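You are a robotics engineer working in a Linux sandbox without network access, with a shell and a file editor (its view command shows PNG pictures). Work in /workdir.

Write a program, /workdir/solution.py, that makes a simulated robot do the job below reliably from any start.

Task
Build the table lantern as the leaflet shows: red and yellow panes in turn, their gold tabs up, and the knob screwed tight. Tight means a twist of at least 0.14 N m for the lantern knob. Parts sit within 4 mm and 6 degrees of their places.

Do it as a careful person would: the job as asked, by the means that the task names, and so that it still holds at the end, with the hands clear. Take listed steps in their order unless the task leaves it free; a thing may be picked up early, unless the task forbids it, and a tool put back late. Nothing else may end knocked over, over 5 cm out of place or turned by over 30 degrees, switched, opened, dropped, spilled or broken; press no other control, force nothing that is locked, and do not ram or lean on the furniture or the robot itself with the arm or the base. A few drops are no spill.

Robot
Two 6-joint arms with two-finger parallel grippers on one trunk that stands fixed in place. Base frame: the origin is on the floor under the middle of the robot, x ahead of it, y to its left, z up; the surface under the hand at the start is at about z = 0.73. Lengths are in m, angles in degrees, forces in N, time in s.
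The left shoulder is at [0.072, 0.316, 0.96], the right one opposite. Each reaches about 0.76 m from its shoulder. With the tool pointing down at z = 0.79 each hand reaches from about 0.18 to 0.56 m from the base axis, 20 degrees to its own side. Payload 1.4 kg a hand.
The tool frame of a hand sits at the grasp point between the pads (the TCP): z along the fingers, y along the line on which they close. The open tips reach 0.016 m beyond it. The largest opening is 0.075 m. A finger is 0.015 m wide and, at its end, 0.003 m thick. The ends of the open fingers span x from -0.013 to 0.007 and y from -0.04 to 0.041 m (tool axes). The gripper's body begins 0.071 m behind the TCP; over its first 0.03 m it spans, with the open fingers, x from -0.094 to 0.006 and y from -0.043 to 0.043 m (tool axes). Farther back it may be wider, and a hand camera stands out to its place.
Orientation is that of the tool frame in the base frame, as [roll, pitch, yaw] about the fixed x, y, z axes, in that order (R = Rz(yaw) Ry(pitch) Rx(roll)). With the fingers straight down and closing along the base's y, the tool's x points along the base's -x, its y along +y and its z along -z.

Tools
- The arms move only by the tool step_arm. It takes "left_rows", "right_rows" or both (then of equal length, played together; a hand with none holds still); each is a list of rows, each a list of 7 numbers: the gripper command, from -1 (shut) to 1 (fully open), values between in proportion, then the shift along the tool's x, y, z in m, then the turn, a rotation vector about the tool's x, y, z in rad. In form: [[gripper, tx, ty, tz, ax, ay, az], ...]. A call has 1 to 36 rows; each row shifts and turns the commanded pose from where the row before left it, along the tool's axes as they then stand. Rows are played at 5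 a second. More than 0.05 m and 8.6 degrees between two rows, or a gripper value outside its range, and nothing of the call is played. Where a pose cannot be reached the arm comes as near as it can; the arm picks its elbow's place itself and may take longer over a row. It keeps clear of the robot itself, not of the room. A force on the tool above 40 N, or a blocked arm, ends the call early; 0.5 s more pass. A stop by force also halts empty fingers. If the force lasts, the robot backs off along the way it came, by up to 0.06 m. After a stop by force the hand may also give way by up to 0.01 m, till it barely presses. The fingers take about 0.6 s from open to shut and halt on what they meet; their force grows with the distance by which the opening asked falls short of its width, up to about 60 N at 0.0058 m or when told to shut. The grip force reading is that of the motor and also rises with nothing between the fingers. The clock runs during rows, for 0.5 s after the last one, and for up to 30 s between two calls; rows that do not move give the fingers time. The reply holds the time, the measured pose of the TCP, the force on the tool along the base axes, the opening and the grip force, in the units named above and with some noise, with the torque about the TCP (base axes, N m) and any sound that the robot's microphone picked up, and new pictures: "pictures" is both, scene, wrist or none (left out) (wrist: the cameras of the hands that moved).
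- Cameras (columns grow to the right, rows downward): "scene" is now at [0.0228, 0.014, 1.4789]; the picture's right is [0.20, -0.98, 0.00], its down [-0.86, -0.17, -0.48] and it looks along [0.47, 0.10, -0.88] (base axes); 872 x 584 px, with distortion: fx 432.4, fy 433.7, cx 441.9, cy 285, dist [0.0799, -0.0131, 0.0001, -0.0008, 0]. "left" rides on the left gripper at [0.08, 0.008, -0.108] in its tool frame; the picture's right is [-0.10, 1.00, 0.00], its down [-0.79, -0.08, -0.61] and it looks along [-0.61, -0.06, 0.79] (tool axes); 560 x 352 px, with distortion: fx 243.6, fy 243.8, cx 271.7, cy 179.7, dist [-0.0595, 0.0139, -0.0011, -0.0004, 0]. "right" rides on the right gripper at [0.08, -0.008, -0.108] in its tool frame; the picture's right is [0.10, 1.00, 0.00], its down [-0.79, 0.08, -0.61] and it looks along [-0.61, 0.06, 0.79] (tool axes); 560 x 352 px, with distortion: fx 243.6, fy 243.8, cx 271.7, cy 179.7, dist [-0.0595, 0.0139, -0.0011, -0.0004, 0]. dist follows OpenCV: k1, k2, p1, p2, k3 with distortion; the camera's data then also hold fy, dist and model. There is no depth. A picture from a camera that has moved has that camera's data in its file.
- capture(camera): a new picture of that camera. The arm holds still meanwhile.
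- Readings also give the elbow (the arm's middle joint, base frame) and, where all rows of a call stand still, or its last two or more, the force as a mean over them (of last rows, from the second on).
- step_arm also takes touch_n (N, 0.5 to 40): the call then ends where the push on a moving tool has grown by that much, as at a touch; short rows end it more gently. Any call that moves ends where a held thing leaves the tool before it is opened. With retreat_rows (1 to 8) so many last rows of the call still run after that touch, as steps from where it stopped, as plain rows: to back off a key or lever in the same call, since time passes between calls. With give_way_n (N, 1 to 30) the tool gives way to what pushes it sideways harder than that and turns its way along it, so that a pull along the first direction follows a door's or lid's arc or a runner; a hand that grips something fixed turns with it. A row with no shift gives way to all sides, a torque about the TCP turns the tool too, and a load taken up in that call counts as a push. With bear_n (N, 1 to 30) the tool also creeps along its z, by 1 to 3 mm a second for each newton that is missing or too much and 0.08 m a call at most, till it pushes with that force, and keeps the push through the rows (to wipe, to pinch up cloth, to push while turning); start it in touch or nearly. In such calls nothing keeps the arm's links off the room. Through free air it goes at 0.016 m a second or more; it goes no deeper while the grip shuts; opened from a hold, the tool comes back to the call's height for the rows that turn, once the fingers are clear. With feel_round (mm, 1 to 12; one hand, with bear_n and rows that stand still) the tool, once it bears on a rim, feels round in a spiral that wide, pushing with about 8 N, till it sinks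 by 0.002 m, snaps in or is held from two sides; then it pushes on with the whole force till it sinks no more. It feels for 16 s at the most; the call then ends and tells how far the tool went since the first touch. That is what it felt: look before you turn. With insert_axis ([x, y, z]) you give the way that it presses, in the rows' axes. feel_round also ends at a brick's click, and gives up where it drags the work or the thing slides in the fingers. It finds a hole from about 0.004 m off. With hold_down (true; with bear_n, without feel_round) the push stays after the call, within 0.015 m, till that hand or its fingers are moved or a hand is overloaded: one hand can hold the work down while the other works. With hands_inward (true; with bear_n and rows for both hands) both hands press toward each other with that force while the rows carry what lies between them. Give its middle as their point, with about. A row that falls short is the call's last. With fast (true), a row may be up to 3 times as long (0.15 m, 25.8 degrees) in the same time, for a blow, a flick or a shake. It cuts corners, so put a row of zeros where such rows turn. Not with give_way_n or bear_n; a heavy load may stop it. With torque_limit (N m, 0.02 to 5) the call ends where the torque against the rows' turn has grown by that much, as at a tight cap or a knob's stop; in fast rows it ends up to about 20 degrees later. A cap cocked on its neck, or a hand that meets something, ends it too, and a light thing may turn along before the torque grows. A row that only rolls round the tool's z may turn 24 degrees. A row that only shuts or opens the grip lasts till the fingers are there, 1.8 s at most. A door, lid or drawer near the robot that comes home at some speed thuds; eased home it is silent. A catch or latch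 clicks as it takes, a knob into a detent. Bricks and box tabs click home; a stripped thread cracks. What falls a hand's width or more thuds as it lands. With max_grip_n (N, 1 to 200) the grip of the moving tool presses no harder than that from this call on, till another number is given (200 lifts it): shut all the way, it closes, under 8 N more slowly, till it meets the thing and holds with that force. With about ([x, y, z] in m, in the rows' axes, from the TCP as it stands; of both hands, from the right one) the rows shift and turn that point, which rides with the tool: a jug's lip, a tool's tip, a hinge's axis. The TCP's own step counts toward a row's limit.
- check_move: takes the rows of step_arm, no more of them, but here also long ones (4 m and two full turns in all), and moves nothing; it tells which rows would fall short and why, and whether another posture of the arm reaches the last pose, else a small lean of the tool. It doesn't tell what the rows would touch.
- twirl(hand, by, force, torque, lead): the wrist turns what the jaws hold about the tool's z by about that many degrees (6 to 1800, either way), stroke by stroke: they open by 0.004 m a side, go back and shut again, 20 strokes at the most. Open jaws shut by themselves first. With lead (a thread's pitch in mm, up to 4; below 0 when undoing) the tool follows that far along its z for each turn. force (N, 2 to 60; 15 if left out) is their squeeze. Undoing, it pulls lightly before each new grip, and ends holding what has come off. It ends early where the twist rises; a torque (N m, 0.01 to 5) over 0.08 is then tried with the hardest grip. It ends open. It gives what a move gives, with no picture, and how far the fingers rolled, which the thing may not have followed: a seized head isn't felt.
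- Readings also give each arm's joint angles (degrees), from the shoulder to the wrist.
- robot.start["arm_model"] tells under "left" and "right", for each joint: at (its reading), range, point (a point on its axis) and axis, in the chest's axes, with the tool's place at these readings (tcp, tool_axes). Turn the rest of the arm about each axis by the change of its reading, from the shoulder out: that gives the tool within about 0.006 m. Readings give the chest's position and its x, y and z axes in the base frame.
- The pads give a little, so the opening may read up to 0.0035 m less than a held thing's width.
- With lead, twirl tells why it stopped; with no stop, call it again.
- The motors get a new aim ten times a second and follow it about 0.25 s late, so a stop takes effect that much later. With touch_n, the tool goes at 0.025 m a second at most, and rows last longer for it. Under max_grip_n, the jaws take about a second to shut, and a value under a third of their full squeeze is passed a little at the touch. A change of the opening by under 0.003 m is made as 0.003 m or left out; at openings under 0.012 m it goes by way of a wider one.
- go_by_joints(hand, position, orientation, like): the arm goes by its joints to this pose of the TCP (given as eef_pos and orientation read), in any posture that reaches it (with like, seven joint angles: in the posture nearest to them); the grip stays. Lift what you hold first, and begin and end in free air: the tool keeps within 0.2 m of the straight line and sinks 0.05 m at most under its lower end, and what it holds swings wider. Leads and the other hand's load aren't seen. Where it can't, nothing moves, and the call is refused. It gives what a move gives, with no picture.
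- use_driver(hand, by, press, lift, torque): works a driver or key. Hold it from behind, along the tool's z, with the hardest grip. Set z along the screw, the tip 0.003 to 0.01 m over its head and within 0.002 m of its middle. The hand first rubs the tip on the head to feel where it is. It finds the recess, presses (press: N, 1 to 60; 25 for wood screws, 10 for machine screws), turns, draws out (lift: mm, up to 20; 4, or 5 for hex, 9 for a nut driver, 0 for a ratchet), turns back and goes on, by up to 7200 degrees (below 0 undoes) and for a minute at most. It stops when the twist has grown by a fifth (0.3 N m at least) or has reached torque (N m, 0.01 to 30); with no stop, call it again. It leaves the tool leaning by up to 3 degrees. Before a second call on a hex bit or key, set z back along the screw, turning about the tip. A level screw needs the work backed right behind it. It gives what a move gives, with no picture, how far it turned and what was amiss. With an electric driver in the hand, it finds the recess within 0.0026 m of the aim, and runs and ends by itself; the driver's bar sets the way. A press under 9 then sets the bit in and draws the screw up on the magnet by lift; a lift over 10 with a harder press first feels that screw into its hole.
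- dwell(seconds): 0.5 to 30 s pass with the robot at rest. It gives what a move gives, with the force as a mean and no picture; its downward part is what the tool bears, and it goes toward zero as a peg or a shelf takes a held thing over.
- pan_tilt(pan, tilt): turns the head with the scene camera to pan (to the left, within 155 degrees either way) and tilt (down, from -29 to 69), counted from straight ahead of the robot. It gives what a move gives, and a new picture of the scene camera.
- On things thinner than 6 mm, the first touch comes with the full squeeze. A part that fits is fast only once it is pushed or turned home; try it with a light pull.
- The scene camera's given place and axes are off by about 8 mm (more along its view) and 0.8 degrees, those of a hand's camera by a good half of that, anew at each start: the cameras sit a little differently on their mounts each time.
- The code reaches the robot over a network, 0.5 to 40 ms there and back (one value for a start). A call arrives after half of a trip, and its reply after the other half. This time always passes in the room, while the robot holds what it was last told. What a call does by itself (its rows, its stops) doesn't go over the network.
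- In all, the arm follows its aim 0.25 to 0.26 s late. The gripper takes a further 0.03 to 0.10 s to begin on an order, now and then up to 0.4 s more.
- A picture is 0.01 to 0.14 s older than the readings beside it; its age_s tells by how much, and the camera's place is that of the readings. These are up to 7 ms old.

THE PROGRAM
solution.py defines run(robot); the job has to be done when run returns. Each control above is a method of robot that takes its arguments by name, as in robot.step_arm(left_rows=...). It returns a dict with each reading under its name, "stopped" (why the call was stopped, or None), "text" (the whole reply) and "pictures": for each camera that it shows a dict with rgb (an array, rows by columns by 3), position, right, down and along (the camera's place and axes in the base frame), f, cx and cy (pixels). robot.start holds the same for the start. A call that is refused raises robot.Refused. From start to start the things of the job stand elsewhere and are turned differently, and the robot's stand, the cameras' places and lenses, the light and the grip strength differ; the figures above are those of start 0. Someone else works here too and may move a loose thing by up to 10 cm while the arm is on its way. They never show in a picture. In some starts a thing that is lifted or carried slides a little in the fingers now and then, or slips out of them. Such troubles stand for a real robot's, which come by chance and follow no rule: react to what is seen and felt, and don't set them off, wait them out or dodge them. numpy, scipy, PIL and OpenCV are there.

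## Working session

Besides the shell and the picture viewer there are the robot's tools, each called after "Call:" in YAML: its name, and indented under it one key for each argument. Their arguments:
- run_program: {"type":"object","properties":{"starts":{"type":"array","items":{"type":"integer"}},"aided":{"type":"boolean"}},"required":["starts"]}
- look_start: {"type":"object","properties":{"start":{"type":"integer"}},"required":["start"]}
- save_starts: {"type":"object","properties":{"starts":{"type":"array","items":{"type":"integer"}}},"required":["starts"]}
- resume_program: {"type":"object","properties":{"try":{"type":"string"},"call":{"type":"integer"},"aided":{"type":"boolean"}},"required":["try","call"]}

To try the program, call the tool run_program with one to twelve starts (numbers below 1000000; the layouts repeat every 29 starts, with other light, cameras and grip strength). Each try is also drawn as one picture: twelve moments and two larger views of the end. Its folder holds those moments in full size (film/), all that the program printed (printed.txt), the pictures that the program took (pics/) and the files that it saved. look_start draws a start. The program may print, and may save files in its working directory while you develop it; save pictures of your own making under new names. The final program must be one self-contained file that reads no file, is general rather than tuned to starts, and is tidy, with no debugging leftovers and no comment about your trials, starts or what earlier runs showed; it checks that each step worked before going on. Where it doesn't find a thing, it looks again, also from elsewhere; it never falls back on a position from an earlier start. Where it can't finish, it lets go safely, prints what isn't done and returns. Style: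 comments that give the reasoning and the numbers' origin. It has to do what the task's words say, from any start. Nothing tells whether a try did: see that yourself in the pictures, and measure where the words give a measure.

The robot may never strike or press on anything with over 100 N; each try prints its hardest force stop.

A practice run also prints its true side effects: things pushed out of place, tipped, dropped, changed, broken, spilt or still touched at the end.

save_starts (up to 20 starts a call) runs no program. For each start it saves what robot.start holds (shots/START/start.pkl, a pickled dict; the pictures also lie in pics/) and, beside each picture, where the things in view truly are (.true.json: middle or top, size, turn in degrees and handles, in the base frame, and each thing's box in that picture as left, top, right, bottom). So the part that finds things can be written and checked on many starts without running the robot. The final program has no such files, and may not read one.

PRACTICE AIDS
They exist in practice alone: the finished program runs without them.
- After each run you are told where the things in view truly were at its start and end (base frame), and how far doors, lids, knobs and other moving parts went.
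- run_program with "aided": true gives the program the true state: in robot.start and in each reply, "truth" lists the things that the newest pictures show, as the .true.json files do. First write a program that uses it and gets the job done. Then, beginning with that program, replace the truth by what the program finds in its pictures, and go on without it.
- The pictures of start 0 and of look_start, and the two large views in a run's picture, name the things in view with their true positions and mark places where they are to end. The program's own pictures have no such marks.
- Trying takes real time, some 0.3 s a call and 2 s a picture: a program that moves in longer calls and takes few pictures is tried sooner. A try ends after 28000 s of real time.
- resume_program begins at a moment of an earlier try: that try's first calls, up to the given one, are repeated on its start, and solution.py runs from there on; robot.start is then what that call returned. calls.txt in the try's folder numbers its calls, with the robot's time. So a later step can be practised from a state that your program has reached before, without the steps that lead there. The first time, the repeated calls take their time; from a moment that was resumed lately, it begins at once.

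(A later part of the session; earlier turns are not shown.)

Call:
run_program:
  starts: [27,8,2,0]
  aided: true

```text
start 27: the program ran to its end; ended at 1200 s after 694 calls; force stops 0; side effects: none; picture: runs/027_start27/film.png
truly, at the start (base frame, m): lantern foot middle [0.399, 0.136, 0.75], turned -92.0 degrees; battery candle middle [0.544, 0.077, 0.777], turned 3.0 degrees; lantern post middle [0.305, 0.367, 0.82], turned -163.0 degrees; lantern post middle [0.358, 0.383, 0.82], turned -163.0 degrees; lantern post middle [0.41, 0.4, 0.82], turned -163.0 degrees; lantern post middle [0.321, 0.315, 0.82], turned -163.0 degrees; lantern post middle [0.374, 0.332, 0.82], turned -163.0 degrees; lantern post middle [0.426, 0.348, 0.82], turned -163.0 degrees; fish pane middle [0.336, 0.507, 0.82], turned -94.0 degrees; blossom pane middle [0.384, 0.504, 0.82], turned -94.0 degrees; fish pane middle [0.483, 0.497, 0.82], turned -94.0 degrees; blossom pane middle [0.436, 0.5, 0.82], turned -94.0 degrees; fish pane middle [0.533, 0.494, 0.82], turned -94.0 degrees; blossom pane middle [0.583, 0.491, 0.82], turned -94.0 degrees; crown frame middle [0.34, -0.144, 0.736], turned -71.0 degrees; lantern roof middle [0.583, -0.159, 0.779], turned -6.0 degrees
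truly, at the end (base frame, m): lantern foot middle [0.399, 0.136, 0.75], turned -92.0 degrees; battery candle middle [0.399, 0.135, 0.803], turned 0.0 degrees; lantern post middle [0.396, 0.051, 0.827], turned 118.0 degrees; lantern post middle [0.324, 0.096, 0.827], turned 130.0 degrees; lantern post middle [0.326, 0.181, 0.827], turned 133.0 degrees; fish pane middle [0.361, 0.073, 0.832], turned 148.0 degrees; blossom pane middle [0.325, 0.139, 0.832], turned -92.0 degrees; crown frame middle [0.399, 0.137, 0.891], turned -32.0 degrees; lantern roof middle [0.399, 0.136, 0.938], turned -32.0 degrees; lantern knob middle [0.321, -0.304, 0.744], turned -151.0 degrees; post holder middle [0.366, 0.357, 0.746], turned -73.0 degrees; lantern leaflet middle [0.7, 0.176, 0.863], turned -87.0 degrees
Trouble: the crown is not where it was
Trouble: the crown is not where it was
Trouble: the roof does not sit right

    ~~~~^^
  File "solution.py", line 2070, in build
    self.attempt(self.add_one, parts)
    ~~~~~~~~~~~~^^^^^^^^^^^^^^^^^^^^^
  File "solution.py", line 2198, in _attempt
    def _attempt(job,*a,f=Job.attempt): checkpoint(job); return f(job,*a)
                                                                ~^^^^^^^^
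  File "solution.py", line 2056, in attempt
    self.recover()
    ~~~~~~~~~~~~^^
  File "solution.py", line 2210, in _recover
    if job.nrec>2: raise RuntimeError('too many troubles')
                   ^^^^^^^^^^^^^^^^^^^^^^^^^^^^^^^^^^^^^^^
RuntimeError: too many troubles

start 8: the program ran to its end; ended at 839 s after 534 calls; force stops 0; side effects: ln pane is still touched; picture: runs/027_start8/film.png
truly, at the start (base frame, m): lantern foot middle [0.47, 0.096, 0.75], turned -83.0 degrees; battery candle middle [0.627, 0.125, 0.777], turned -52.0 degrees; lantern post middle [0.408, 0.322, 0.82], turned 177.0 degrees; lantern post middle [0.463, 0.318, 0.82], turned 177.0 degrees; lantern post middle [0.518, 0.315, 0.82], turned 177.0 degrees; lantern post middle [0.405, 0.268, 0.82], turned 177.0 degrees; lantern post middle [0.46, 0.264, 0.82], turned 177.0 degrees; lantern post middle [0.515, 0.261, 0.82], turned 177.0 degrees; fish pane middle [0.37, 0.425, 0.82], turned -84.0 degrees; blossom pane middle [0.417, 0.43, 0.82], turned -84.0 degrees; fish pane middle [0.517, 0.44, 0.82], turned -84.0 degrees; blossom pane middle [0.47, 0.435, 0.82], turned -84.0 degrees; fish pane middle [0.566, 0.445, 0.82], turned -84.0 degrees; blossom pane middle [0.616, 0.45, 0.82], turned -84.0 degrees; crown frame middle [0.443, -0.195, 0.736], turned -98.0 degrees; lantern roof middle [0.716, -0.336, 0.779], turned -138.0 degrees
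truly, at the end (base frame, m): lantern foot middle [0.459, 0.077, 0.75], turned -83.0 degrees; battery candle middle [0.46, 0.078, 0.803], turned -61.0 degrees; lantern post middle [0.47, -0.007, 0.827], turned 142.0 degrees; lantern post middle [0.392, 0.027, 0.827], turned 143.0 degrees; lantern post middle [0.381, 0.111, 0.827], turned 159.0 degrees; lantern post middle [0.538, 0.044, 0.827], turned 156.0 degrees; lantern post middle [0.528, 0.129, 0.827], turned 157.0 degrees; lantern post middle [0.45, 0.162, 0.827], turned 157.0 degrees; fish pane middle [0.432, 0.009, 0.832], turned 157.0 degrees; blossom pane middle [0.488, 0.148, 0.973], turned 161.0 degrees; fish pane middle [0.519, 0.431, 0.82], turned -89.0 degrees; blossom pane middle [0.469, 0.429, 0.82], turned -89.0 degrees; fish pane middle [0.569, 0.433, 0.82], turned -89.0 degrees; blossom pane middle [0.619, 0.435, 0.82], turned -89.0 degrees; crown frame middle [0.46, 0.078, 0.891], turned -83.0 degrees; lantern roof middle [0.716, -0.336, 0.779], turned -138.0 degrees
Trouble: the pane does not go into its seat
Trouble: the pane does not go into its seat
Trouble: the pane does not go into its seat

    ~~~~^^
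  File "solution.py", line 2070, in build
    self.attempt(self.add_one, parts)
    ~~~~~~~~~~~~^^^^^^^^^^^^^^^^^^^^^
  File "solution.py", line 2198, in _attempt
    def _attempt(job,*a,f=Job.attempt): checkpoint(job); return f(job,*a)
                                                                ~^^^^^^^^
  File "solution.py", line 2056, in attempt
    self.recover()
    ~~~~~~~~~~~~^^
  File "solution.py", line 2210, in _recover
    if job.nrec>2: raise RuntimeError('too many troubles')
                   ^^^^^^^^^^^^^^^^^^^^^^^^^^^^^^^^^^^^^^^
RuntimeError: too many troubles

start 2: the program ran to its end; ended at 782 s after 453 calls; force stops 0; side effects: none; picture: runs/027_start2/film.png
truly, at the start (base frame, m): lantern foot middle [0.443, 0.037, 0.75], turned 86.0 degrees; battery candle middle [0.602, -0.032, 0.777], turned 11.0 degrees; lantern post middle [0.416, 0.273, 0.82], turned 176.0 degrees; lantern post middle [0.471, 0.269, 0.82], turned 176.0 degrees; lantern post middle [0.526, 0.266, 0.82], turned 176.0 degrees; lantern post middle [0.412, 0.219, 0.82], turned 176.0 degrees; lantern post middle [0.467, 0.216, 0.82], turned 176.0 degrees; lantern post middle [0.522, 0.212, 0.82], turned 176.0 degrees; fish pane middle [0.438, 0.407, 0.82], turned -101.0 degrees; blossom pane middle [0.484, 0.398, 0.82], turned -101.0 degrees; fish pane middle [0.582, 0.378, 0.82], turned -101.0 degrees; blossom pane middle [0.536, 0.388, 0.82], turned -101.0 degrees; fish pane middle [0.631, 0.369, 0.82], turned -101.0 degrees; blossom pane middle [0.68, 0.359, 0.82], turned -101.0 degrees; crown frame middle [0.36, -0.215, 0.736], turned -78.0 degrees; lantern roof middle [0.528, -0.325, 0.779], turned -111.0 degrees
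truly, at the end (base frame, m): lantern foot middle [0.443, 0.037, 0.75], turned 86.0 degrees; battery candle middle [0.442, 0.037, 0.803], turned 22.0 degrees; lantern post middle [0.514, -0.011, 0.827], turned 146.0 degrees; lantern post middle [0.519, 0.074, 0.827], turned 146.0 degrees; lantern post middle [0.449, 0.121, 0.827], turned 161.0 degrees; lantern post middle [0.438, -0.048, 0.827], turned -169.0 degrees; lantern post middle [0.367, 0.0, 0.827], turned 146.0 degrees; lantern post middle [0.373, 0.084, 0.827], turned 146.0 degrees; fish pane middle [0.438, 0.407, 0.82], turned -101.0 degrees; blossom pane middle [0.484, 0.398, 0.82], turned -101.0 degrees; fish pane middle [0.582, 0.378, 0.82], turned -101.0 degrees; blossom pane middle [0.536, 0.388, 0.82], turned -101.0 degrees; fish pane middle [0.631, 0.369, 0.82], turned -101.0 degrees; blossom pane middle [0.68, 0.359, 0.82], turned -101.0 degrees; crown frame middle [0.444, 0.037, 0.891], turned -94.0 degrees; lantern roof middle [0.528, -0.325, 0.779], turned -111.0 degrees
Trouble: the candle does not go into its seat
Trouble: the post does not go into its seat
Trouble: the pane does not show from near

    ~~~~^^
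  File "solution.py", line 2070, in build
    self.attempt(self.add_one, parts)
    ~~~~~~~~~~~~^^^^^^^^^^^^^^^^^^^^^
  File "solution.py", line 2198, in _attempt
    def _attempt(job,*a,f=Job.attempt): checkpoint(job); return f(job,*a)
                                                                ~^^^^^^^^
  File "solution.py", line 2056, in attempt
    self.recover()
    ~~~~~~~~~~~~^^
  File "solution.py", line 2210, in _recover
    if job.nrec>2: raise RuntimeError('too many troubles')
                   ^^^^^^^^^^^^^^^^^^^^^^^^^^^^^^^^^^^^^^^
RuntimeError: too many troubles

start 0: the program ran to its end; ended at 522 s after 301 calls; force stops 0; side effects: none; picture: runs/027_start0/film.png
truly, at the start (base frame, m): lantern foot middle [0.391, 0.089, 0.75], turned -84.0 degrees; battery candle middle [0.603, -0.191, 0.777], turned -112.0 degrees; lantern post middle [0.378, 0.34, 0.82], turned -180.0 degrees; lantern post middle [0.433, 0.34, 0.82], turned -180.0 degrees; lantern post middle [0.488, 0.341, 0.82], turned -180.0 degrees; lantern post middle [0.379, 0.286, 0.82], turned -180.0 degrees; lantern post middle [0.434, 0.286, 0.82], turned -180.0 degrees; lantern post middle [0.489, 0.287, 0.82], turned -180.0 degrees; fish pane middle [0.364, 0.531, 0.82], turned -116.0 degrees; blossom pane middle [0.407, 0.511, 0.82], turned -116.0 degrees; fish pane middle [0.497, 0.467, 0.82], turned -116.0 degrees; blossom pane middle [0.454, 0.488, 0.82], turned -116.0 degrees; fish pane middle [0.542, 0.446, 0.82], turned -116.0 degrees; blossom pane middle [0.587, 0.424, 0.82], turned -116.0 degrees; crown frame middle [0.366, -0.203, 0.736], turned -74.0 degrees; lantern roof middle [0.659, -0.37, 0.779], turned 109.0 degrees
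truly, at the end (base frame, m): lantern foot middle [0.391, 0.089, 0.75], turned -84.0 degrees; battery candle middle [0.392, 0.089, 0.803], turned -77.0 degrees; lantern post middle [0.4, 0.004, 0.827], turned 141.0 degrees; lantern post middle [0.322, 0.039, 0.827], turned 141.0 degrees; lantern post middle [0.313, 0.124, 0.827], turned 141.0 degrees; lantern post middle [0.468, 0.054, 0.827], turned 156.0 degrees; lantern post middle [0.46, 0.138, 0.827], turned 156.0 degrees; lantern post middle [0.382, 0.173, 0.827], turned -174.0 degrees; fish pane middle [0.364, 0.531, 0.82], turned -116.0 degrees; blossom pane middle [0.407, 0.511, 0.82], turned -116.0 degrees; fish pane middle [0.497, 0.467, 0.82], turned -116.0 degrees; blossom pane middle [0.454, 0.488, 0.82], turned -116.0 degrees; fish pane middle [0.542, 0.446, 0.82], turned -116.0 degrees; blossom pane middle [0.587, 0.424, 0.82], turned -116.0 degrees; crown frame middle [0.391, 0.089, 0.891], turned -24.0 degrees; lantern roof middle [0.659, -0.37, 0.779], turned 109.0 degrees
Trouble: the panes do not show as three red and three yellow
Trouble: the panes do not show as three red and three yellow
Trouble: the panes do not show as three red and three yellow

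    ~~~~^^
  File "solution.py", line 2070, in build
    self.attempt(self.add_one, parts)
    ~~~~~~~~~~~~^^^^^^^^^^^^^^^^^^^^^
  File "solution.py", line 2198, in _attempt
    def _attempt(job,*a,f=Job.attempt): checkpoint(job); return f(job,*a)
                                                                ~^^^^^^^^
  File "solution.py", line 2056, in attempt
    self.recover()
    ~~~~~~~~~~~~^^
  File "solution.py", line 2210, in _recover
    if job.nrec>2: raise RuntimeError('too many troubles')
                   ^^^^^^^^^^^^^^^^^^^^^^^^^^^^^^^^^^^^^^^
RuntimeError: too many troubles
```

```bash
cd /workdir; cat /tmp/sim_b.txt; for r in runs/027*; do echo $r; grep -E "TROUBLE|END|SOUND|STOPPED|REFUSED|CHECKPOINT" $r/dev.txt | cut -c1-110 | awk '{printf "%s; ", $0} END {print ""}' | sed 's/CHECKPOINT [0-9]* //g'; done
```

```text
Trouble: no hand can handle the pane where it is
Trouble: no hand can handle the pane where it is
Trouble: no hand can handle the pane where it is
Trouble: no hand can handle the pane where it is
Trouble: no hand can handle the pane where it is
13 sim 561 cpu 49 calls 267 pics 216 foot[474 -60] conv -10.0 best 10.2 of 343 [foot->[416 -27]] caR30/31 poL30/15 poL30/15 poL25/22 poL25/22 poL25/30 poL25/30 crR20/26 paL50/14 paL35/17 paL35/17 paL25/15 paL45/11 GAVE UP a step failed five times ['fit 1 x pane', 'fit 1 x roof', 'fit 1 x knob', 'screw the knob tight']
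14 sim 745 cpu 63 calls 331 pics 249 foot[359 -58] conv 5.3 caR25/34 poL30/17 (blind) poR25/37 poL25/21 poL25/26 poL25/30 poL25/33 crR20/31 paL35/11 paL25/8 paL45/14 paL50/14 (blind) paL25/15 paL40/15 roR40/30 knR45/19 screwR 17
15 sim 704 cpu 61 calls 318 pics 249 foot[340 125] conv 13.2 caR35/27 poL25/30 poL25/32 poL25/35 poL25/37 poL25/39 poL25/39 (blind) crL20/35 paL20/12 paL30/14 paL25/16 paL30/20 paL35/6 paL45/14 (blind) (blind) roR35/17 (blind) (blind) knR75/36 screwL 17
16 sim 687 cpu 50 calls 323 pics 249 foot[406  30] conv 9.6 caR25/25 poL25/18 poL25/20 poL25/26 poL25/28 poL25/34 poL25/35 crR20/22 paL25/14 paL35/13 paL25/18 paL40/14 paL50/15 paL45/14 roR40/24 knR65/35 screwL 17
Trouble: no hand can handle the knob where it is
Trouble: no hand can handle the knob where it is
Trouble: no hand can handle the knob where it is
Trouble: no hand can handle the knob where it is
Trouble: no hand can handle the knob where it is
17 sim 687 cpu 84 calls 307 pics 242 foot[356  60] conv 14.0 caR25/26 poL25/25 poL25/27 poL25/31 poL25/33 poL25/38 poL25/39 crR20/24 paL30/17 paL25/18 paL25/15 paL25/18 paL35/15 paL35/18 (blind) (blind) roR35/22 (blind) (blind) (blind) (blind) (blind) (blind) GAVE UP a step failed five times ['fit 1 x knob', 'screw the knob tight']
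18 sim 714 cpu 61 calls 342 pics 257 foot[496  -6] conv -10.0 best 11.7 of 583 [foot->[452  22]] caR25/22 poL30/14 poL25/15 poL25/18 poL25/26 poL25/28 poL25/32 crR20/19 paL50/15 paL40/16 paL30/18 paL35/15 paL35/17 paL45/8 roR45/22 knR55/28 screwL 9
19 sim 736 cpu 80 calls 330 pics 249 foot[410 -39] conv 5.5 caR25/30 (blind) poR30/26 (blind) poR25/32 poL25/18 poL25/24 poL25/28 poL25/31 crR20/27 paL50/10 paL35/15 paL35/16 paL45/16 paL30/18 paL45/10 roR45/29 (blind) knR45/16 screwR 17
20 sim 691 cpu 51 calls 321 pics 249 foot[364 -41] conv 10.4 caR25/33 poL25/14 poL25/18 poL25/22 poL25/28 poL25/31 poL25/34 crR20/30 paL35/14 paL25/15 paL35/14 paL30/15 paL45/15 paL45/12 roR30/26 knR45/22 screwR 17
21 sim 702 cpu 51 calls 322 pics 249 foot[441  85] conv 11.2 caR25/16 poL25/18 poL25/20 poL25/25 poL25/29 poL25/33 poL25/35 crL20/27 paL45/15 paL25/14 paL30/18 paL35/14 paL25/17 paL40/14 roR40/17 knR50/22 screwL 17
22 sim 674 cpu 52 calls 319 pics 249 foot[446 107] conv 9.2 caL25/30 poL25/19 poL25/22 poL25/24 poL25/31 poL25/33 poL25/36 crR20/10 paL30/15 paL25/13 paL35/19 paL25/14 paL40/13 paL40/15 roR55/24 knR90/34 screwL 17
23 sim 706 cpu 51 calls 328 pics 249 foot[399  24] conv 11.6 caR25/26 poL25/18 poL25/21 poL25/24 poL25/30 poL25/33 poL25/35 crR20/24 paL45/18 paL45/15 paL35/16 paL30/17 paL30/14 paL25/16 roR25/16 knR50/29 screwL 17
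24 sim 698 cpu 55 calls 331 pics 257 foot[531 136] conv 1.7 best 14.3 of 246 [foot->[514 143]] caL30/28 poL30/14 poL25/16 poL25/17 poL25/27 poL25/28 poL25/32 (blind) crL20/23 paL35/13 paL35/14 paL30/14 paL30/16 paL45/10 paL45/10 roR60/17 knR65/19 screwL 10
Trouble: no hand can handle the knob where it is
Trouble: no hand can handle the knob where it is
Trouble: no hand can handle the knob where it is
Trouble: no hand can handle the knob where it is
Trouble: no hand can handle the knob where it is
25 sim 703 cpu 74 calls 304 pics 243 foot[404  72] conv 11.7 caR25/22 poL25/22 poL25/22 poL25/29 poL25/30 poL25/36 poL25/36 crR20/19 paL35/15 (blind) paL25/16 paL25/15 paL35/14 paL25/19 paL40/18 roR35/18 GAVE UP a step failed five times ['fit 1 x knob', 'screw the knob tight']
26 sim 716 cpu 58 calls 339 pics 257 foot[518  30] conv -10.0 best 14.0 of 440 [foot->[468  47]] caR25/17 poL30/14 poL25/16 poL25/17 poL25/27 poL25/28 poL25/32 crR20/15 paL35/13 paL30/9 paL35/18 paL30/16 paL45/9 paL45/10 roR40/17 knR55/25 screwL 9
28 sim 732 cpu 69 calls 326 pics 249 foot[338  87] conv 14.4 caR25/25 poL25/28 poL25/30 poL25/33 poL25/36 poL25/39 poL25/39 crR20/23 paL30/20 paL25/19 paL25/14 paL25/17 paL35/20 paL40/24 (blind) (blind) roR25/14 (blind) (blind) knR60/33 screwL 17
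runs/027_start0
[0 0s] cpu 2; [4 12s] cpu 3; [15 84s] cpu 56; [15 84s] cpu 56; [51 147s] cpu 75; [87 200s] cpu 88; [120 250s] cpu 102; [153 296s] cpu 117; [186 341s] cpu 129; [218 384s] cpu 143; [251 433s] cpu 157; [289 493s] cpu 178; [290 493s] TROUBLE in add_one the panes do not show as three red and three yellow; [297 514s] TROUBLE in add_one the panes do not show as three red and three yellow; [301 520s] TROUBLE in add_one the panes do not show as three red and three yellow; [301 520s] END real 788 s, cpu 187 s; 
runs/027_start2
[0 0s] cpu 2; [4 12s] cpu 3; [15 83s] cpu 57; [15 83s] cpu 57; [98 202s] TROUBLE in insert the candle does not go into its seat; [130 266s] cpu 103; [166 321s] cpu 119; [219 388s] cpu 137; [253 473s] cpu 176; [289 526s] cpu 192; [353 609s] TROUBLE in insert the post does not go into its seat; [384 666s] cpu 233; [417 715s] cpu 246; [450 766s] cpu 260; [453 782s] TROUBLE in add_one the pane does not show from near; [453 782s] END real 1176 s, cpu 274 s; 
runs/027_start27
[0 0s] cpu 2; [5 16s] cpu 3; [17 93s] cpu 66; [17 93s] cpu 66; [51 151s] cpu 83; [87 209s] cpu 97; [119 256s] cpu 111; [153 308s] cpu 125; [187 355s] cpu 140; [236 422s] cpu 157; [270 476s] cpu 172; [307 548s] cpu 192; [350 627s] cpu 214; [389 701s] cpu 240; [436 773s] cpu 257; [518 885s] cpu 293; [554 946s] cpu 310; [594 1008s] cpu 325; [640 1087s] TROUBLE in insert the crown is not where it was; [664 1144s] TROUBLE in insert the crown is not where it was; [694 1200s] TROUBLE in add_one the roof does not sit right; [694 1200s] END real 1880 s, cpu 372 s; 
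runs/027_start8
[0 0s] cpu 2; [4 12s] cpu 3; [15 83s] cpu 64; [36 122s] cpu 75; [69 168s] cpu 87; [102 214s] cpu 100; [137 266s] cpu 113; [170 309s] cpu 125; [204 357s] cpu 139; [238 406s] cpu 156; [269 456s] cpu 173; [300 504s] cpu 186; [344 574s] cpu 202; [408 668s] TROUBLE in insert the pane does not go into its seat; [477 759s] TROUBLE in insert the pane does not go into its seat; [534 839s] TROUBLE in insert the pane does not go into its seat; [534 839s] END real 1331 s, cpu 275 s; 
```

```bash
cd /workdir && sed -n 1,150p runs/027_start27/dev.txt | cut -c1-170
```

```text
[0 0s] CHECKPOINT 0 cpu 2
[0 0s] > withdraw
[2 4s]   line to [188.8 623.2 990.6] miss [ 0.3  0.8  0.4  0.1 -0.   0. ] F [-2. -7. -4.] w 0.0 gap 75.0
[3 5s]   > park right
[4 12s]   > park left
[5 16s] CHECKPOINT 5 cpu 3
[5 16s] > get_ready
[6 17s]   > find . scene foot
[6 17s]   < find True [398.8 122.1 730. ] yaw -32.1 tilt 0.0
[6 17s]   > find . scene roof
[6 17s]   < find True [ 584.9 -175.   730. ] yaw -6.1 tilt 0.0
[6 17s]   > find . scene crown
[6 17s]   < find True [ 339.8 -156.   730. ] yaw -11.0 tilt 0.0
[6 17s]   > find . scene rack
[6 17s]   < find True [460.6 490.3 730. ] yaw 85.6 tilt 0.0
[6 17s]   > find . scene stand
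[6 17s]   < find True [366.7 350.3 730. ] yaw 16.8 tilt 0.0
[6 17s]   > find . scene leaflet
[6 17s]   < find True [608.8 162.1 730. ] yaw 2.8 tilt 0.0
[6 17s]        see pane0 True s#6 0.68/295 s#6 0.73/293 d [-0.4  3.1 -0.1 -0.  -0.1  0.1] | est-true [ 1.6 -8.   0.4]
[6 17s]        see pane1 True s#6 0.70/307 s#6 0.69/304 d [-0.1  1.8 -0.1 -0.1 -0.1  0. ] | est-true [ 1.7 -5.5  0.4]
[6 17s]        see pane2 True s#6 0.69/342 s#6 0.71/343 d [-0.1  0.8 -0.  -0.  -0.1 -0.1] | est-true [ 2.  -4.3  0.5]
[6 17s]        see pane3 True s#6 0.46/372 s#6 0.70/378 d [ 0.7 -0.3  0.6  0.1  1.4 -0.2] | est-true [ 1.8 -4.3  1. ]
[6 17s]        see pane4 True s#6 0.78/389 s#6 0.75/392 d [-0.1  0.5 -0.  -0.  -0.1 -0. ] | est-true [ 1.4 -3.7  0.4]
[6 17s]        see pane5 True s#6 0.47/401 s#6 0.78/401 d [ 0.7 -0.2 -0.  -0.   1.5 -0.3] | est-true [ 2.5 -3.3  0.4]
[6 17s]        see post0 True s#6 0.79/86 s#6 0.84/83 d [-0.5 -1.1 -0.  -0.  -0.1 -0.1] | est-true [ 1.5 -4.2  0.5]
[6 17s]        see post1 True s#6 0.84/93 d [-0.5 -0.5 -0.  -0.1 -0.1 -0. ] | est-true [ 1.5 -4.9  0.5]
[6 17s]        see post2 True s#6 0.87/86 d [-0.1 -0.3 -0.  -0.  -0.1 -0. ] | est-true [ 0.7 -6.2  0.5]
[6 17s]        see post3 True s#6 0.84/91 d [-0.2 -0.2 -0.  -0.  -0.   0. ] | est-true [ 1.  -5.7  0.5]
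[6 17s]        see post4 True s#6 0.80/87 d [-0.1  0.  -0.  -0.  -0.   0. ] | est-true [ 1.2 -6.4  0.5]
[6 17s]        see post5 True s#6 0.76/90 s#6 0.76/88 d [-0.3  0.   0.  -0.1 -0.1  0. ] | est-true [ 1.3 -6.6  0.5]
[6 17s]   > find . scene candle
[6 17s]   < find True [542.3  68.5 730. ] yaw -0.0 tilt 0.0
[6 17s]   > find . scene knob
[6 17s]   < find True [ 334.3 -309.3  744. ] yaw -167.7 tilt 90.0
[6 17s]   > watch left [398.5 129.7 780. ] 0.9599
[7 53s]   < watch True q [-16.   8. 108.  50.  19.  57.] d 0.28
[8 53s]        orient left share 0.61 len 4347 [-5.5  0.1  2.8 -1.6  0.3  3.2]
[8 53s]        see foot True l#8 0.80/2471 l#8 0.80/2466 d [ 0.3  0.3 -0.  -0.   0.   0. ] | est-true [-0.6 -4.1  0. ]
[8 53s]        see roof True l#8 0.56/324 l#8 0.65/320 d [ 2.8 -2.3  0.   0.   0.   1. ] | est-true [ 0.5 -8.9  0.5]
[8 53s]        see crown True l#8 0.71/708 l#8 0.72/706 d [-0.5 -0.  -0.  -0.   0.  -0.1] | est-true [-3.  -5.9 -0. ]
[8 53s]        see leaflet True l#8 0.97/593 d [-6.4 -1.2  0.1 -0.  -0.  -0.1] 
[8 53s]        see candle True l#8 0.51/211 l#8 0.79/213 d [ 0.1  5.  -0.  -0.   0.   0. ] | est-true [-8.3 -1.2 -0. ]
[8 53s]        see knob True l#8 0.64/65 l#8 0.68/66 d [ 0.3 -0.5 -0.   0.  -0.  -0.2] 
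[8 53s]   > watch left [453.6 493.3 780. ] 0.9599
[9 62s]   < watch True q [ 19.   7. 101.  50.  -9. -28.] d 0.33
[10 62s]        see rack True l#10 0.73/1234 l#10 0.72/1196 d [ 1.  -0.2  0.   0.   0.  -0.1] 
[10 62s]        see stand True l#10 0.77/54 l#10 0.90/35 d [ 0.3 -1.6  0.  -0.   0.   0. ] 
[10 62s]        see leaflet True l#10 0.80/523 l#10 0.85/524 d [-0.3  1.3  0.   0.  -0.   0.3] 
[10 62s]        see pane0 True l#10 0.53/262 l#10 0.71/264 d [-0.   0.9 -3.4 -0.2  0.2 -0.1] | est-true [-3.7 -7.  -3.1]
[10 62s]        see pane1 True l#10 0.38/410 l#10 0.65/397 d [-0.2  0.8 -3.4 -0.4  0.6 -0.8] | est-true [-3.1 -5.7 -3. ]
[10 62s]        see pane2 True l#10 0.47/441 l#10 0.67/427 d [ 0.4  0.6 -3.9 -0.7  0.7 -1.1] | est-true [-2.  -4.8 -3.5]
[10 62s]        see pane3 True l#10 0.66/568 l#10 0.71/568 d [ 0.6  0.5 -2.7 -0.5  0.6 -0. ] | est-true [-2.2 -4.7 -1.7]
[10 62s]        see pane4 True l#10 0.64/604 l#10 0.60/596 d [ 0.3  0.  -0.1 -0.  -0.  -0. ] | est-true [-3.4 -5.7  0.3]
[10 62s]        see pane5 True l#10 0.86/647 d [ 0.1 -0.1 -2.8 -0.8  0.5  0.2] | est-true [-2.  -4.1 -2.2]
[10 62s]        see post3 None l#10 0.39/57 l#10 0.38/57 d [0. 0. 0. 0. 0. 0.] | est-true [-4.  -4.8  0.5]
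[10 62s]        see post4 True l#10 0.81/158 d [-0.1  0.2 -0.1 -0.2  0.   0. ] | est-true [-3.8 -5.3  0.4]
[10 62s]        see post5 True l#10 0.73/167 l#10 0.73/166 d [ 0.  0. -0.  0. -0. -0.] | est-true [-3.5 -5.7  0.4]
[10 62s]   > park left
[11 68s]   > watch right [392.8 131.8 780. ] 0.9599
[12 75s]   < watch True q [ 40.   9.  99.  43. -18. -30.] d 0.38
[13 75s]        orient right share 0.60 len 5859 [-6.5 18.  15.8  2.6  0.3  0.1]
[13 75s]        see foot True r#13 0.75/2157 r#13 0.75/2159 d [ 0.2  0.2 -0.  -0.   0.   0. ] | est-true [-6.2 -3.9 -0. ]
[13 75s]        see rack True r#13 0.56/534 r#13 0.54/536 d [ 0.3 -0.3  0.  -0.   0.  -0. ] 
[13 75s]        see stand True r#13 0.72/372 r#13 0.71/373 d [ 0.3  0.  -0.   0.  -0.   0. ] 
[13 75s]        see leaflet True r#13 0.74/712 r#13 0.87/717 d [-0.1  7.7  0.1 -0.  -0.  -0.1] 
[13 75s]        see pane0 True r#13 0.74/235 r#13 0.46/238 d [ 0.1 -0.3  0.6  0.1 -0.4 -0.7] | est-true [-2.8 -7.4 -1.9]
[13 75s]        see pane1 True r#13 0.69/233 r#13 0.69/233 d [-0.1 -0.1 -0.  -0.   0.  -0.3] | est-true [-1.9 -5.8 -2.4]
[13 75s]        see pane2 True r#13 0.44/230 r#13 0.58/229 d [ 1.2  0.  -0.9 -0.1  0.4  0.7] | est-true [ 0.7 -4.7 -3.8]
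[13 75s]        see pane3 True r#13 0.40/188 r#13 0.75/128 d [-0.4 -0.  -1.7  0.  -0.9 -0.5] | est-true [-3.1 -4.8 -2.9]
[13 75s]        see pane4 True r#13 0.87/158 d [ 0.3  0.1 -0.1 -0.   0.   0. ] | est-true [-2.5 -5.4  0.3]
[13 75s]        see pane5 True r#13 0.84/271 d [ 0.1  0.1 -0.2  0.   0.   0.3] | est-true [-1.2 -3.9 -2.2]
[13 75s]        see post0 True r#13 0.67/95 r#13 0.38/112 d [ 0.1 -0.1 -0.  -0.   0.1  0. ] | est-true [-3.2 -4.3  0.4]
[13 75s]        see post1 True r#13 0.81/70 d [ 0.1 -0.  -0.  -0.1  0.1 -0. ] | est-true [-2.6 -4.5  0.5]
[13 75s]        see post2 True r#13 0.80/90 d [ 0.1 -0.1 -0.  -0.1  0.1  0. ] | est-true [-3.3 -5.6  0.4]
[13 75s]        see post3 True r#13 0.86/83 d [ 0.  -0.   0.  -0.   0.1 -0. ] | est-true [-3.  -5.   0.4]
[13 75s]        see post4 True r#13 0.85/87 d [ 0. -0. -0. -0.  0.  0.] | est-true [-2.7 -5.6  0.3]
[13 75s]        see post5 True r#13 0.55/81 r#13 0.53/79 d [ 0.  0. -0. -0.  0. -0.] | est-true [-2.4 -6.1  0.4]
[13 75s]        see candle True r#13 0.53/207 r#13 0.62/208 d [-0.5 -3.5 -0.   0.   0.  -0. ] | est-true [-8.1 -7.2 -0.1]
[13 75s]   > watch right [ 331.3 -149.2  780. ] 0.9599
[14 82s]   < watch True q [  24.    9.  103.   68.  -12. -112.] d 0.28
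[15 82s]        see foot True r#15 0.78/2135 r#15 0.80/2134 d [ 0.  0. -0.  0.  0.  0.] | est-true [-5.6 -4.8 -0.1]
[15 82s]        see crown True r#15 0.83/2176 d [-0.4  0.4  0.   0.   0.  -0.1] | est-true [-9.1 -4.7  0. ]
[15 82s]        see rack True r#15 0.55/463 r#15 0.55/421 d [ 0.7 -0.6 -0.   0.  -0.  -0.1] 
[15 82s]        see stand True r#15 0.69/419 r#15 0.72/421 d [-0.2 -0.1  0.   0.   0.  -0. ] 
[15 82s]        see pane3 True r#15 0.59/131 r#15 0.84/173 d [-0.7  0.1  1.2 -0.   0.9  2.6] | est-true [-1.8 -5.9 -1.7]
[15 82s]        see pane4 True r#15 0.74/360 r#15 0.71/359 d [ 0.1 -0.  -0.  -0.  -0.   0.2] | est-true [-1.4 -6.7  0.3]
[15 82s]        see pane5 None r#15 0.49/190 r#15 0.27/224 d [0. 0. 0. 0. 0. 0.] | est-true [-0.3 -5.4 -1.8]
[15 82s]        see post0 True r#15 0.58/88 r#15 0.64/108 d [-0.1 -0.  -0.   0.   0.  -0. ] | est-true [-2.9 -5.5  0.5]
[15 82s]        see post1 None r#15 0.88/43 d [0. 0. 0. 0. 0. 0.] | est-true [-2.1 -5.5  0.5]
[15 82s]        see post2 True r#15 0.60/120 r#15 0.57/120 d [-0.  0. -0.  0.  0. -0.] | est-true [-3.  -6.7  0.4]
[15 82s]        see post3 True r#15 0.23/73 r#15 0.50/75 d [-0.9 -0.2 -1.2  0.2 -1.   0. ] | est-true [-4.5 -6.4 -0.7]
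[15 82s]        see post4 True r#15 0.50/99 r#15 0.70/96 d [ 0.8 -0.1 -1.8  0.5  0.4 -0. ] | est-true [-0.9 -7.5 -1.4]
[15 82s]        see post5 True r#15 0.74/122 r#15 0.78/121 d [ 0.  0. -0. -0.  0.  0.] | est-true [-1.8 -7.2  0.4]
[15 82s]        see candle True r#15 0.34/122 r#15 0.56/111 d [ 1.6  1.7 -0.   0.   0.   0. ] | est-true [-6.6 -7.1 -0.1]
[15 82s]        see knob True r#15 0.59/71 r#15 0.93/68 d [ 2.3  1.6 -0.   0.  -0.  -1.6] 
[15 82s]   > park right
[17 93s] CHECKPOINT 17 cpu 66
[17 93s] > place_foot
[17 93s] CHECKPOINT 17 cpu 66
[17 93s] > add_one [candle]
[18 93s]        see foot True s#18 0.76/1813 s#18 0.77/1813 d [ 2. -2. -0.  0.  0.  0.] | est-true [-3.8 -7.9 -0.2]
[18 93s]        see roof True s#18 0.75/858 s#18 0.69/859 d [-0.9 -1.6 -0.1 -0.   0.  -0.9] | est-true [ -7.2 -10.7   0.4]
[18 93s]        see crown True s#18 0.91/1407 d [ 2.6 -1.7 -0.  -0.   0.   0.2] | est-true [-4.7 -9.  -0. ]
[18 93s]        see rack True s#18 0.71/1057 s#18 0.75/1009 d [ 0.5  0.   0.   0.   0.  -0.1] 
[18 93s]        see stand True s#18 0.63/504 s#18 0.60/499 d [-0.2  0.1 -0.   0.   0.  -0. ] 
[18 93s]        see leaflet True s#18 0.85/1019 d [-0.5 -3.3  0.1 -0.  -0.  -0.4] 
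[18 93s]        see pane0 True s#18 0.72/291 s#18 0.74/291 d [ 0.2 -0.1  0.1 -0.1  0.  -0. ] | est-true [  2.6 -10.7  -2.3]
[18 93s]        see pane1 True s#18 0.68/299 s#18 0.70/299 d [ 0.2 -0.1  0.1 -0.  -0.2 -0. ] | est-true [ 3.  -9.4 -2.7]
[18 93s]        see pane2 True s#18 0.72/307 s#18 0.74/306 d [ 0.9  1.1 -2.7 -0.7 -0.4 -0.4] | est-true [ 5.9 -6.5 -6.2]
[18 93s]        see pane3 True s#18 0.72/379 s#18 0.71/379 d [ 0.1 -0.4  1.   0.3  0.1 -1.1] | est-true [ 2.  -9.4 -0.5]
[18 93s]        see pane4 True s#18 0.72/390 s#18 0.74/387 d [ 0.   0.1 -0.  -0.  -0.  -0. ] | est-true [ 1.9 -9.4  0.2]
[18 93s]        see pane5 True s#18 0.81/401 d [ 0.   0.2 -0.   0.   0.  -0.1] | est-true [ 3.  -8.2 -1.8]
[18 93s]        see post0 True s#18 0.81/86 d [ 0. -0. -0.  0. -0. -0.] | est-true [ 0.8 -8.8  0.5]
[18 93s]        see post1 True s#18 0.87/93 d [-0. -0. -0.  0. -0. -0.] | est-true [ 1.5 -8.9  0.6]
[18 93s]        see post2 True s#18 0.88/86 d [ 0. -0. -0.  0. -0. -0.] | est-true [ 0.7 -9.8  0.4]
[18 93s]        see post3 True s#18 0.66/89 s#18 0.88/89 d [ 0.2  0.   1.4 -0.   1.1  0. ] | est-true [ 0.6 -9.5  0.8]
[18 93s]        see post4 True s#18 0.86/86 d [-0.   0.6 -0.8 -0.7 -0.1  0. ] | est-true [ 2.7 -8.7 -2.2]
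[18 93s]        see post5 True s#18 0.77/91 s#18 0.76/87 d [-0.  0. -0.  0.  0.  0.] | est-true [  1.7 -10.    0.5]
[18 93s]        see candle True s#18 0.96/119 d [-0.2 -0.5  0.   0.  -0.  -0. ] | est-true [ -2.4 -11.3  -0.1]
[18 93s]        see knob True s#18 0.91/89 d [-0.4 -0.4 -0.   0.  -0.   0.1] 
[18 93s]   > watch right [397.2 126.2 799.8] 0.4363 2.579 []
[19 104s]   < watch True q [ 49.   5. 133. -13. -10.  -6.] d 0.28
[19 104s]   > take candle plan(left w38)
[22 113s]        see roof True l#22 0.61/1005 l#22 0.65/979 d [ 0.2 -0.2 -0.  -0.   0.  -0.3] | est-true [ -3.7 -11.4   0.4]
[22 113s]        see leaflet True l#22 0.68/644 l#22 0.93/636 d [-2.7 -5.9  0.1 -0.1 -0.   1. ] 
[22 113s]        see candle True l#22 0.73/330 l#22 0.73/331 d [-0.5 -0.3  0.  -0.  -0.   0. ] | est-true [ -2.8 -11.9  -0.1]
[23 116s]     line to [538.2  66.8 817.2] miss [ 1.6 -0.5  4.6 -0.3 -0.2  0.1] F [1. 1. 2.] w 0.0 gap 55.0
[24 116s]        see foot True l#24 0.98/112 d [ 0.1 -0.   0.  -0.  -0.  -0. ] | est-true [-1.7 -9.8 -0.2]
[24 116s]        see roof True l#24 0.71/938 l#24 0.70/941 d [ 0.  -0.  -0.  -0.   0.  -0.1] | est-true [ -3.7 -11.2   0.2]
[24 116s]        see leaflet True l#24 0.89/456 d [-0.5  0.5  0.  -0.  -0.  -0. ] 
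[24 116s]        see candle True l#24 0.69/344 l#24 0.71/347 d [ 0.1  0.2 -0.1 -0.   0.  -0. ] | est-true [ -2.5 -11.5  -0.2]
[25 119s]     line to [538.6  67.2 792. ] miss [ 1.  -1.4 -0.6 -0.2 -0.1 -0.1] F [-6.  3.  1.] w 0.0 gap 55.0
[26 120s]     settle [-1.   1.5  0.6] -> [ 0.9 -0.7  0.6] max 0.9 in 1
[28 123s]     shut 20 gap 37.0
[29 126s]     line to [538.2  67.7 842.4] miss [-0.4  0.3 -5.   0.1  0.3  0. ] F [ 2. -0. -4.] w 1.1 gap 37.0
[30 130s]   > insert candle foot [ 0.   0.  26.5] yaw 30.0 tilt 0.0
[33 130s]        see roof True l#32 0.59/338 s#33 0.70/379 l#32 0.60/336 s#33 0.76/377 d [-0.2 -0.1 -0.  -0.   0.  -0.1] | est-true [ -3.8 -11.2   0.2]
[33 130s]        see crown True l#32 0.81/1291 s#33 0.89/520 d [ 0.2 -0.1  0.1 -0.   0.   0. ] | est-true [-4.  -9.8  0.1]
[33 130s]        see rack True r#31 0.50/312 r#31 0.52/308 d [ 0. -0. -0. -0.  0. -0.] 
[33 130s]        see stand True r#31 0.72/460 s#33 0.68/322 r#31 0.74/455 s#33 0.67/325 d [-0.1  0.1  0.   0.   0.   0. ] 
[33 130s]        see leaflet True r#31 0.80/752 l#32 0.92/470 s#33 0.80/847 d [-0.7  1.4  0.4 -0.  -0.  -0.2] 
[33 130s]        see foot True r#31 0.66/1994 l#32 0.80/1692 s#33 0.76/970 r#31 0.68/1960 l#32 0.81/1714 s#33 0.76/971 d [ 0.2 -0.1 -0.1 -0.   0.   0. ] | est-true [ -1.4
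[33 130s]        see candle True r#31 0.82/156 l#32 0.63/278 s#33 1.00/39 r#31 0.82/158 l#32 0.71/278 s#33 1.00/39 d [ 0.5 -1.3  0.6 -0.1 -0.1 -0. ] | est-true [-0.1 -9.9
[34 134s]     line to [393.7 129.1 835.4] miss [ 1.2 -1.3  0.8 -0.  -0.2 -0. ] F [-1. -2.  1.] w 0.7 gap 37.0
[37 134s]        see roof True l#36 0.46/309 s#37 0.71/370 l#36 0.51/310 s#37 0.79/368 d [-0.  -0.1 -0.  -0.   0.  -0. ] | est-true [ -3.7 -11.7   0. ]
[37 134s]        see crown True l#36 0.81/1251 s#37 0.90/527 d [ 0.1 -0.1  0.  -0.   0.   0. ] | est-true [ -4.  -10.3   0.1]
[37 134s]        see rack True r#35 0.44/271 r#35 0.52/272 d [ 0.5 -1.  -0.  -0.   0.  -0.4] 
[37 134s]        see stand True r#35 0.71/461 s#37 0.69/312 r#35 0.71/457 s#37 0.61/315 d [-0.   0.1  0.   0.   0.   0. ] 
[37 134s]        see leaflet True r#35 0.81/741 l#36 0.99/364 s#37 0.83/859 d [ 0.1  0.3  0.1 -0.   0.  -0.1] 
```

```bash
cd /workdir && cat > dev/lg.sh <<'EOF'
#!/bin/sh
# lg.sh RUN from to [pattern of 'see' lines to keep]
awk -v a=$2 -v b=$3 -v p="${4:-NOTHING}" '{n=substr($1,2)+0} n>=a && n<=b && ($3!="see" || $4 ~ p)' /workdir/runs/$1/dev.txt | sed -E 's/ +/ /g; s/\[ /[/g; s/ \]/]/g; s/-0\.([] ])/0\1/g; s/([0-9])\.([] ])/\1\2/g' | cut -c1-${W:-200}
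EOF
chmod +x dev/lg.sh; dev/lg.sh 027_start27 594 694 'roof|crown'
```

```text
[594 1008s] see roof True r#592 0.54/450 l#593 0.67/348 s#594 0.84/187 r#592 0.63/429 l#593 0.70/346 s#594 0.84/183 d [0 0 0 0 0 0] | est-true [-2.3 -13.9 -0.5]
[594 1008s] see crown True r#592 0.67/1068 l#593 0.75/668 s#594 0.85/560 r#592 0.40/1408 l#593 0.76/664 s#594 0.85/557 d [0 0 0 0 0 0] | est-true [1.1 -11.3 -0.3]
[594 1008s] < insert None rel [-0.9 0.2 -0.3 -0.2 -0.2 0]
[594 1008s] CHECKPOINT 594 cpu 325
[594 1008s] > add_one [roof]
[595 1008s] see roof True s#595 0.86/187 d [0 0 0 0 0 0] | est-true [-2.3 -13.9 -0.5]
[595 1008s] > watch left [400 124.7 933.2] 0.4363 -2.141 []
[595 1008s] < watch False q [-25 15 100 31 23 26] d 0.08
[595 1008s] > park left
[596 1022s] > take roof plan(right w30)
[599 1028s] see roof True r#599 0.67/881 r#599 0.74/868 d [-0.8 -1.3 0 0 0 -0.9] | est-true [-3.1 -15.2 -0.5]
[600 1031s] line to [575.3 -176.2 839.1] miss [-0.9 -0.3 3.1 0 -0.2 0.2] F [0 -1 2] w 0.0 gap 50.0
[601 1031s] see roof True r#601 0.71/1010 r#601 0.67/1007 d [0.1 0.3 0 0 0 -0.1] | est-true [-3 -15 -0.5]
[602 1034s] line to [575.4 -176 814.1] miss [-0.5 -0.4 0.9 0 -0.2 0.1] F [0 0 2] w 0.0 gap 50.0
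[602 1034s] settle [0.5 0.4 -0.9] -> [0.5 0.4 -0.9] max 0.5 in 0
[604 1036s] shut 60 gap 28.8
[605 1040s] line to [575.9 -176.4 866.5] miss [2.5 0.5 -1.8 0 0.1 0] F [0 -1 -5] w 2.8 gap 28.8
[606 1047s] > watch left [400 124.7 933.2] 0.4363 -2.141 []
[608 1054s] < watch True q [-71 -26 119 64 -47 -66] d 0.33
[608 1054s] > insert roof crown [0 0 4] yaw 0.0 tilt 0.0
[611 1054s] see crown True l#609 0.72/743 s#611 0.82/130 l#609 0.75/739 s#611 0.83/131 d [0 0 0 0 0 0] | est-true [1.1 -11.3 -0.3]
[611 1054s] see roof True l#609 0.59/1160 r#610 0.67/1052 s#611 0.67/370 l#609 0.61/1148 r#610 0.59/1061 s#611 0.76/387 d [0 0.8 -0.8 -0.2 0 -0.6] | est-true [0.5 -11.7 -0.3]
[612 1058s] line to [398 120 995.7] miss [3.4 5.1 12.4 1.7 -1.2 0.2] F [5 7 0] w 3.1 gap 28.8
[615 1058s] see crown True l#613 0.77/782 s#615 0.86/143 l#613 0.79/779 s#615 0.87/144 d [0 0 0 0 0 0] | est-true [1.1 -11.3 -0.3]
[615 1058s] see roof True l#613 0.55/1169 r#614 0.68/1057 s#615 0.66/389 l#613 0.59/1173 r#614 0.67/1057 s#615 0.59/387 d [0 0.2 0.1 0 0 0] | est-true [1.7 -11.4 -0.1]
[618 1064s] settle [-5.4 -8.5 -15.7] -> [-0.3 -1.1 -2.3] max 1.4 in 3
[618 1064s] > sink roof crown [0 0 4] yaw 0.0 tilt 0.0
[619 1066s] line to [398 120 984.7] miss [1.6 2.6 5.3 0.6 -0.6 0.1] F [4 6 0] w 3.1 gap 28.8
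[619 1066s] < sink False rel [3.8 2 13.4 0.3 -0.8 0.1]
[620 1067s] line to [398 120 995.7] miss [1.1 1.9 5 0.7 -0.6 0.1] F [-3 -4 -4] w 2.4 gap 28.8
[623 1067s] see crown True l#621 0.68/732 s#623 0.77/132 l#621 0.70/730 s#623 0.78/132 d [0 0 0 0 0 0] | est-true [1.1 -11.3 -0.3]
[623 1067s] see roof True l#621 0.51/1177 r#622 0.66/1056 s#623 0.72/382 l#621 0.54/1181 r#622 0.64/1054 s#623 0.72/384 d [0.2 0.5 -0.1 0.2 0.1 0.3] | est-true [0.7 -11.2 -0.7]
[627 1074s] settle [-2.9 -3.9 -8.1] -> [1 0.8 -0.6] max 1.3 in 4
[627 1074s] > sink roof crown [0 0 4] yaw 0.0 tilt 0.0
[628 1075s] line to [397.7 119.9 984.9] miss [1.3 0.6 2 0 -0.1 -0.2] F [5 5 1] w 2.4 gap 28.8
[629 1077s] line to [397.7 119.9 980.9] miss [0.1 0.2 0.4 0 0 0.2] F [3 3 -1] w 2.4 gap 28.8
[630 1078s] line to [397.7 119.9 975.4] miss [0.9 -0.3 2 0.1 0 -0.2] F [6 6 1] w 2.4 gap 28.8
[630 1078s] < sink True rel [0.9 -0.6 0.6 0.1 -0.1 -0.2]
[633 1078s] see crown True l#631 0.64/465 s#633 0.44/40 l#631 0.86/141 d [0.8 0.2 8.5 0.1 2.3 0.2] | est-true [2.1 -11.1 8.2]
[633 1078s] see roof True l#631 0.56/1069 r#632 0.70/1055 s#633 0.65/328 l#631 0.63/1072 r#632 0.70/1056 s#633 0.70/325 d [0.1 0.1 0.2 0 0 -0.1] | est-true [1.3 -11.2 -0.3]
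[633 1078s] > let_go right
[636 1085s] line to [398.2 119.7 1006.7] miss [0.2 0.5 2.4 0.1 -0.1 0.1] F [-4 -5 -4] w 0.0 gap 49.8
[637 1087s] line to [398.4 120.2 1039] miss [1.2 1.6 1.2 -0.1 0 0] F [-6 -6 -4] w 0.0 gap 49.8
[640 1087s] see crown False l#638 0.35/517 s#640 0.86/48 l#638 0.34/530 s#640 0.67/70 d [0 0 0 0 0 0] | est-true [2 -11.2 8.1]
[640 1087s] see roof True l#638 0.30/1034 r#639 0.30/901 s#640 0.79/611 l#638 0.61/1148 r#639 0.67/923 s#640 0.74/611 d [-0.2 -0.2 -8.7 -0.3 -2.5 0.1] | est-true [0.9 -11.2 -0.1]
[640 1087s] TROUBLE in insert the crown is not where it was
[640 1087s] > recover
[640 1087s] > withdraw
[642 1091s] > park left
[643 1096s] > park right
[646 1106s] see roof True s#646 0.75/1169 s#646 0.69/1170 d [0.1 -0.1 0 0 0 0.1] | est-true [1 -11.3 -0.2]
[646 1106s] see roof True s#646 0.75/1169 s#646 0.72/1170 d [0.1 0 0 0 0 0.1] | est-true [1.1 -11.3 -0.2]
[646 1106s] > add_one [roof]
[647 1106s] see roof True s#647 0.74/1169 s#647 0.72/1169 d [0 0 0 0 0 0] | est-true [1.1 -11.3 -0.2]
[647 1106s] > watch right [401.5 124.7 941] 0.4363 2.074 []
[649 1120s] < watch True q [80 -8 102 43 36 38] d 0.38
[649 1120s] > take roof plan(left w30)
[652 1128s] see roof True l#652 0.76/1253 l#652 0.69/1232 d [0 0 0.1 0 0 0] | est-true [1 -11.3 -0.1]
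[653 1130s] line to [397.8 124.8 999.6] miss [-3.4 0.8 2.9 -0.3 -0.2 -0.1] F [3 -3 1] w 0.0 gap 51.0
[654 1130s] see roof True l#654 0.73/1285 l#654 0.73/1287 d [0 0 0.1 0 0 0] | est-true [1 -11.3 -0.1]
[655 1133s] line to [397.8 124.8 974.7] miss [-2.5 1.9 1.2 0.3 -0.1 0.3] F [-1 -1 2] w 0.0 gap 51.0
[657 1135s] settle [2.4 -1.9 -1.2] -> [1 -0.7 -0.1] max 1.1 in 2
[659 1137s] shut 60 gap 29.0
[660 1140s] line to [395.4 124.7 1004] miss [-3 0.8 1.4 0.2 0.4 -0.2] F [-1 2 -4] w 3.5 gap 29.0
[661 1144s] > insert roof crown [0 0 4] yaw -60.0 tilt 0.0
[664 1144s] see crown False r#662 0.36/627 s#664 0.48/89 r#662 0.36/618 s#664 0.75/107 d [0 0 0 0 0 0] | est-true [2.5 -11.2 7.7]
[664 1144s] see roof True r#662 0.72/1019 l#663 0.78/1079 s#664 0.66/774 r#662 0.72/1019 l#663 0.79/1080 s#664 0.65/774 d [0.3 -0.6 0.3 0 -0.2 0.1] | est-true [2.3 -11.2 0.3]
[664 1144s] TROUBLE in insert the crown is not where it was
[664 1144s] > recover
[664 1144s] > withdraw
[666 1149s] > park right
[667 1157s] > park left
[669 1162s] > add_one [roof]
[670 1162s] > watch right [401.4 124.8 941.2] 0.4363 2.073 []
[671 1174s] < watch True q [75 -3 102 34 32 32] d 0.33
[672 1180s] > insert roof crown [0 0 4] yaw -60.0 tilt 0.0
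[675 1180s] see crown None r#673 0.41/687 r#673 0.41/669 d [0 0 0 0 0 0] | est-true [2.5 -11.2 7.7]
[675 1180s] see roof True r#673 0.33/1178 l#674 0.37/1078 s#675 0.34/508 r#673 0.70/1176 l#674 0.81/1062 s#675 0.78/516 d [-2 6 1.1 4 1.7 -1.1] | est-true [2.8 -10.6 0.1]
[676 1184s] line to [402.7 130.2 1000.8] miss [-3.1 -0.5 4.9 0 0.1 0.2] F [4 -2 -1] w 1.8 gap 29.0
[679 1184s] see crown None r#677 0.41/659 r#677 0.45/649 d [0 0 0 0 0 0] | est-true [2.5 -11.2 7.7]
[679 1184s] see roof True r#677 0.70/1181 l#678 0.81/1064 s#679 0.78/464 r#677 0.75/1186 l#678 0.81/1065 s#679 0.78/463 d [0.3 -0.1 -0.3 0 0 0] | est-true [3.2 -10.6 0.5]
[682 1189s] settle [2.6 0.4 -6.4] -> [1.4 -0.1 -1.2] max 1.4 in 3
[682 1189s] > sink roof crown [0 0 4] yaw -60.0 tilt 0.0
[683 1190s] line to [402.7 130.3 989.9] miss [-3.3 1.5 2.1 0.3 -0.2 0.3] F [4 -2 0] w 1.8 gap 29.0
[684 1192s] line to [402.7 130.3 985.9] miss [-3.1 1.2 -3 0.4 0.7 0] F [-4 0 -1] w 1.8 gap 29.0
[684 1192s] < sink True rel [-4.5 -0.6 0.7 0 0.8 0]
[687 1192s] see crown True r#685 0.52/502 r#685 0.35/244 d [-0.6 0.2 1.9 -0.3 -1.3 0] | est-true [1.8 -11 9.6]
[687 1192s] see roof True r#685 0.77/965 l#686 0.84/1064 s#687 0.77/355 d [0.2 -0.2 -0.3 0 0 0] | est-true [2.5 -10.7 -0.6]
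[687 1192s] > let_go left
[690 1198s] line to [398.8 132 1011.8] miss [-2.5 0.9 -3.8 0.2 0.3 0] F [-3 1 -4] w 0.0 gap 50.0
[691 1200s] line to [396.3 132.8 1038] miss [-2.8 1.4 0.3 0.2 0.3 0] F [-4 2 -4] w 0.0 gap 50.0
[694 1200s] see crown True r#692 0.53/503 r#692 0.52/557 d [-0.1 0 0.3 -0.1 -0.2 -0.1] | est-true [1.6 -12 10]
[694 1200s] see roof True r#692 0.27/1052 l#693 0.32/1272 s#694 0.62/495 r#692 0.85/1084 l#693 0.77/1287 s#694 0.63/477 d [0.5 -0.2 -11 0.3 -0.9 0.4] | est-true [2.2 -11 -0.5]
[694 1200s] < insert None rel [0.6 0.1 -10.8 0.7 -0.6 0.4]
[694 1200s] TROUBLE in add_one the roof does not sit right
[694 1200s] Traceback (most recent call last):
[694 1200s] END real 1880 s, cpu 372 s
```

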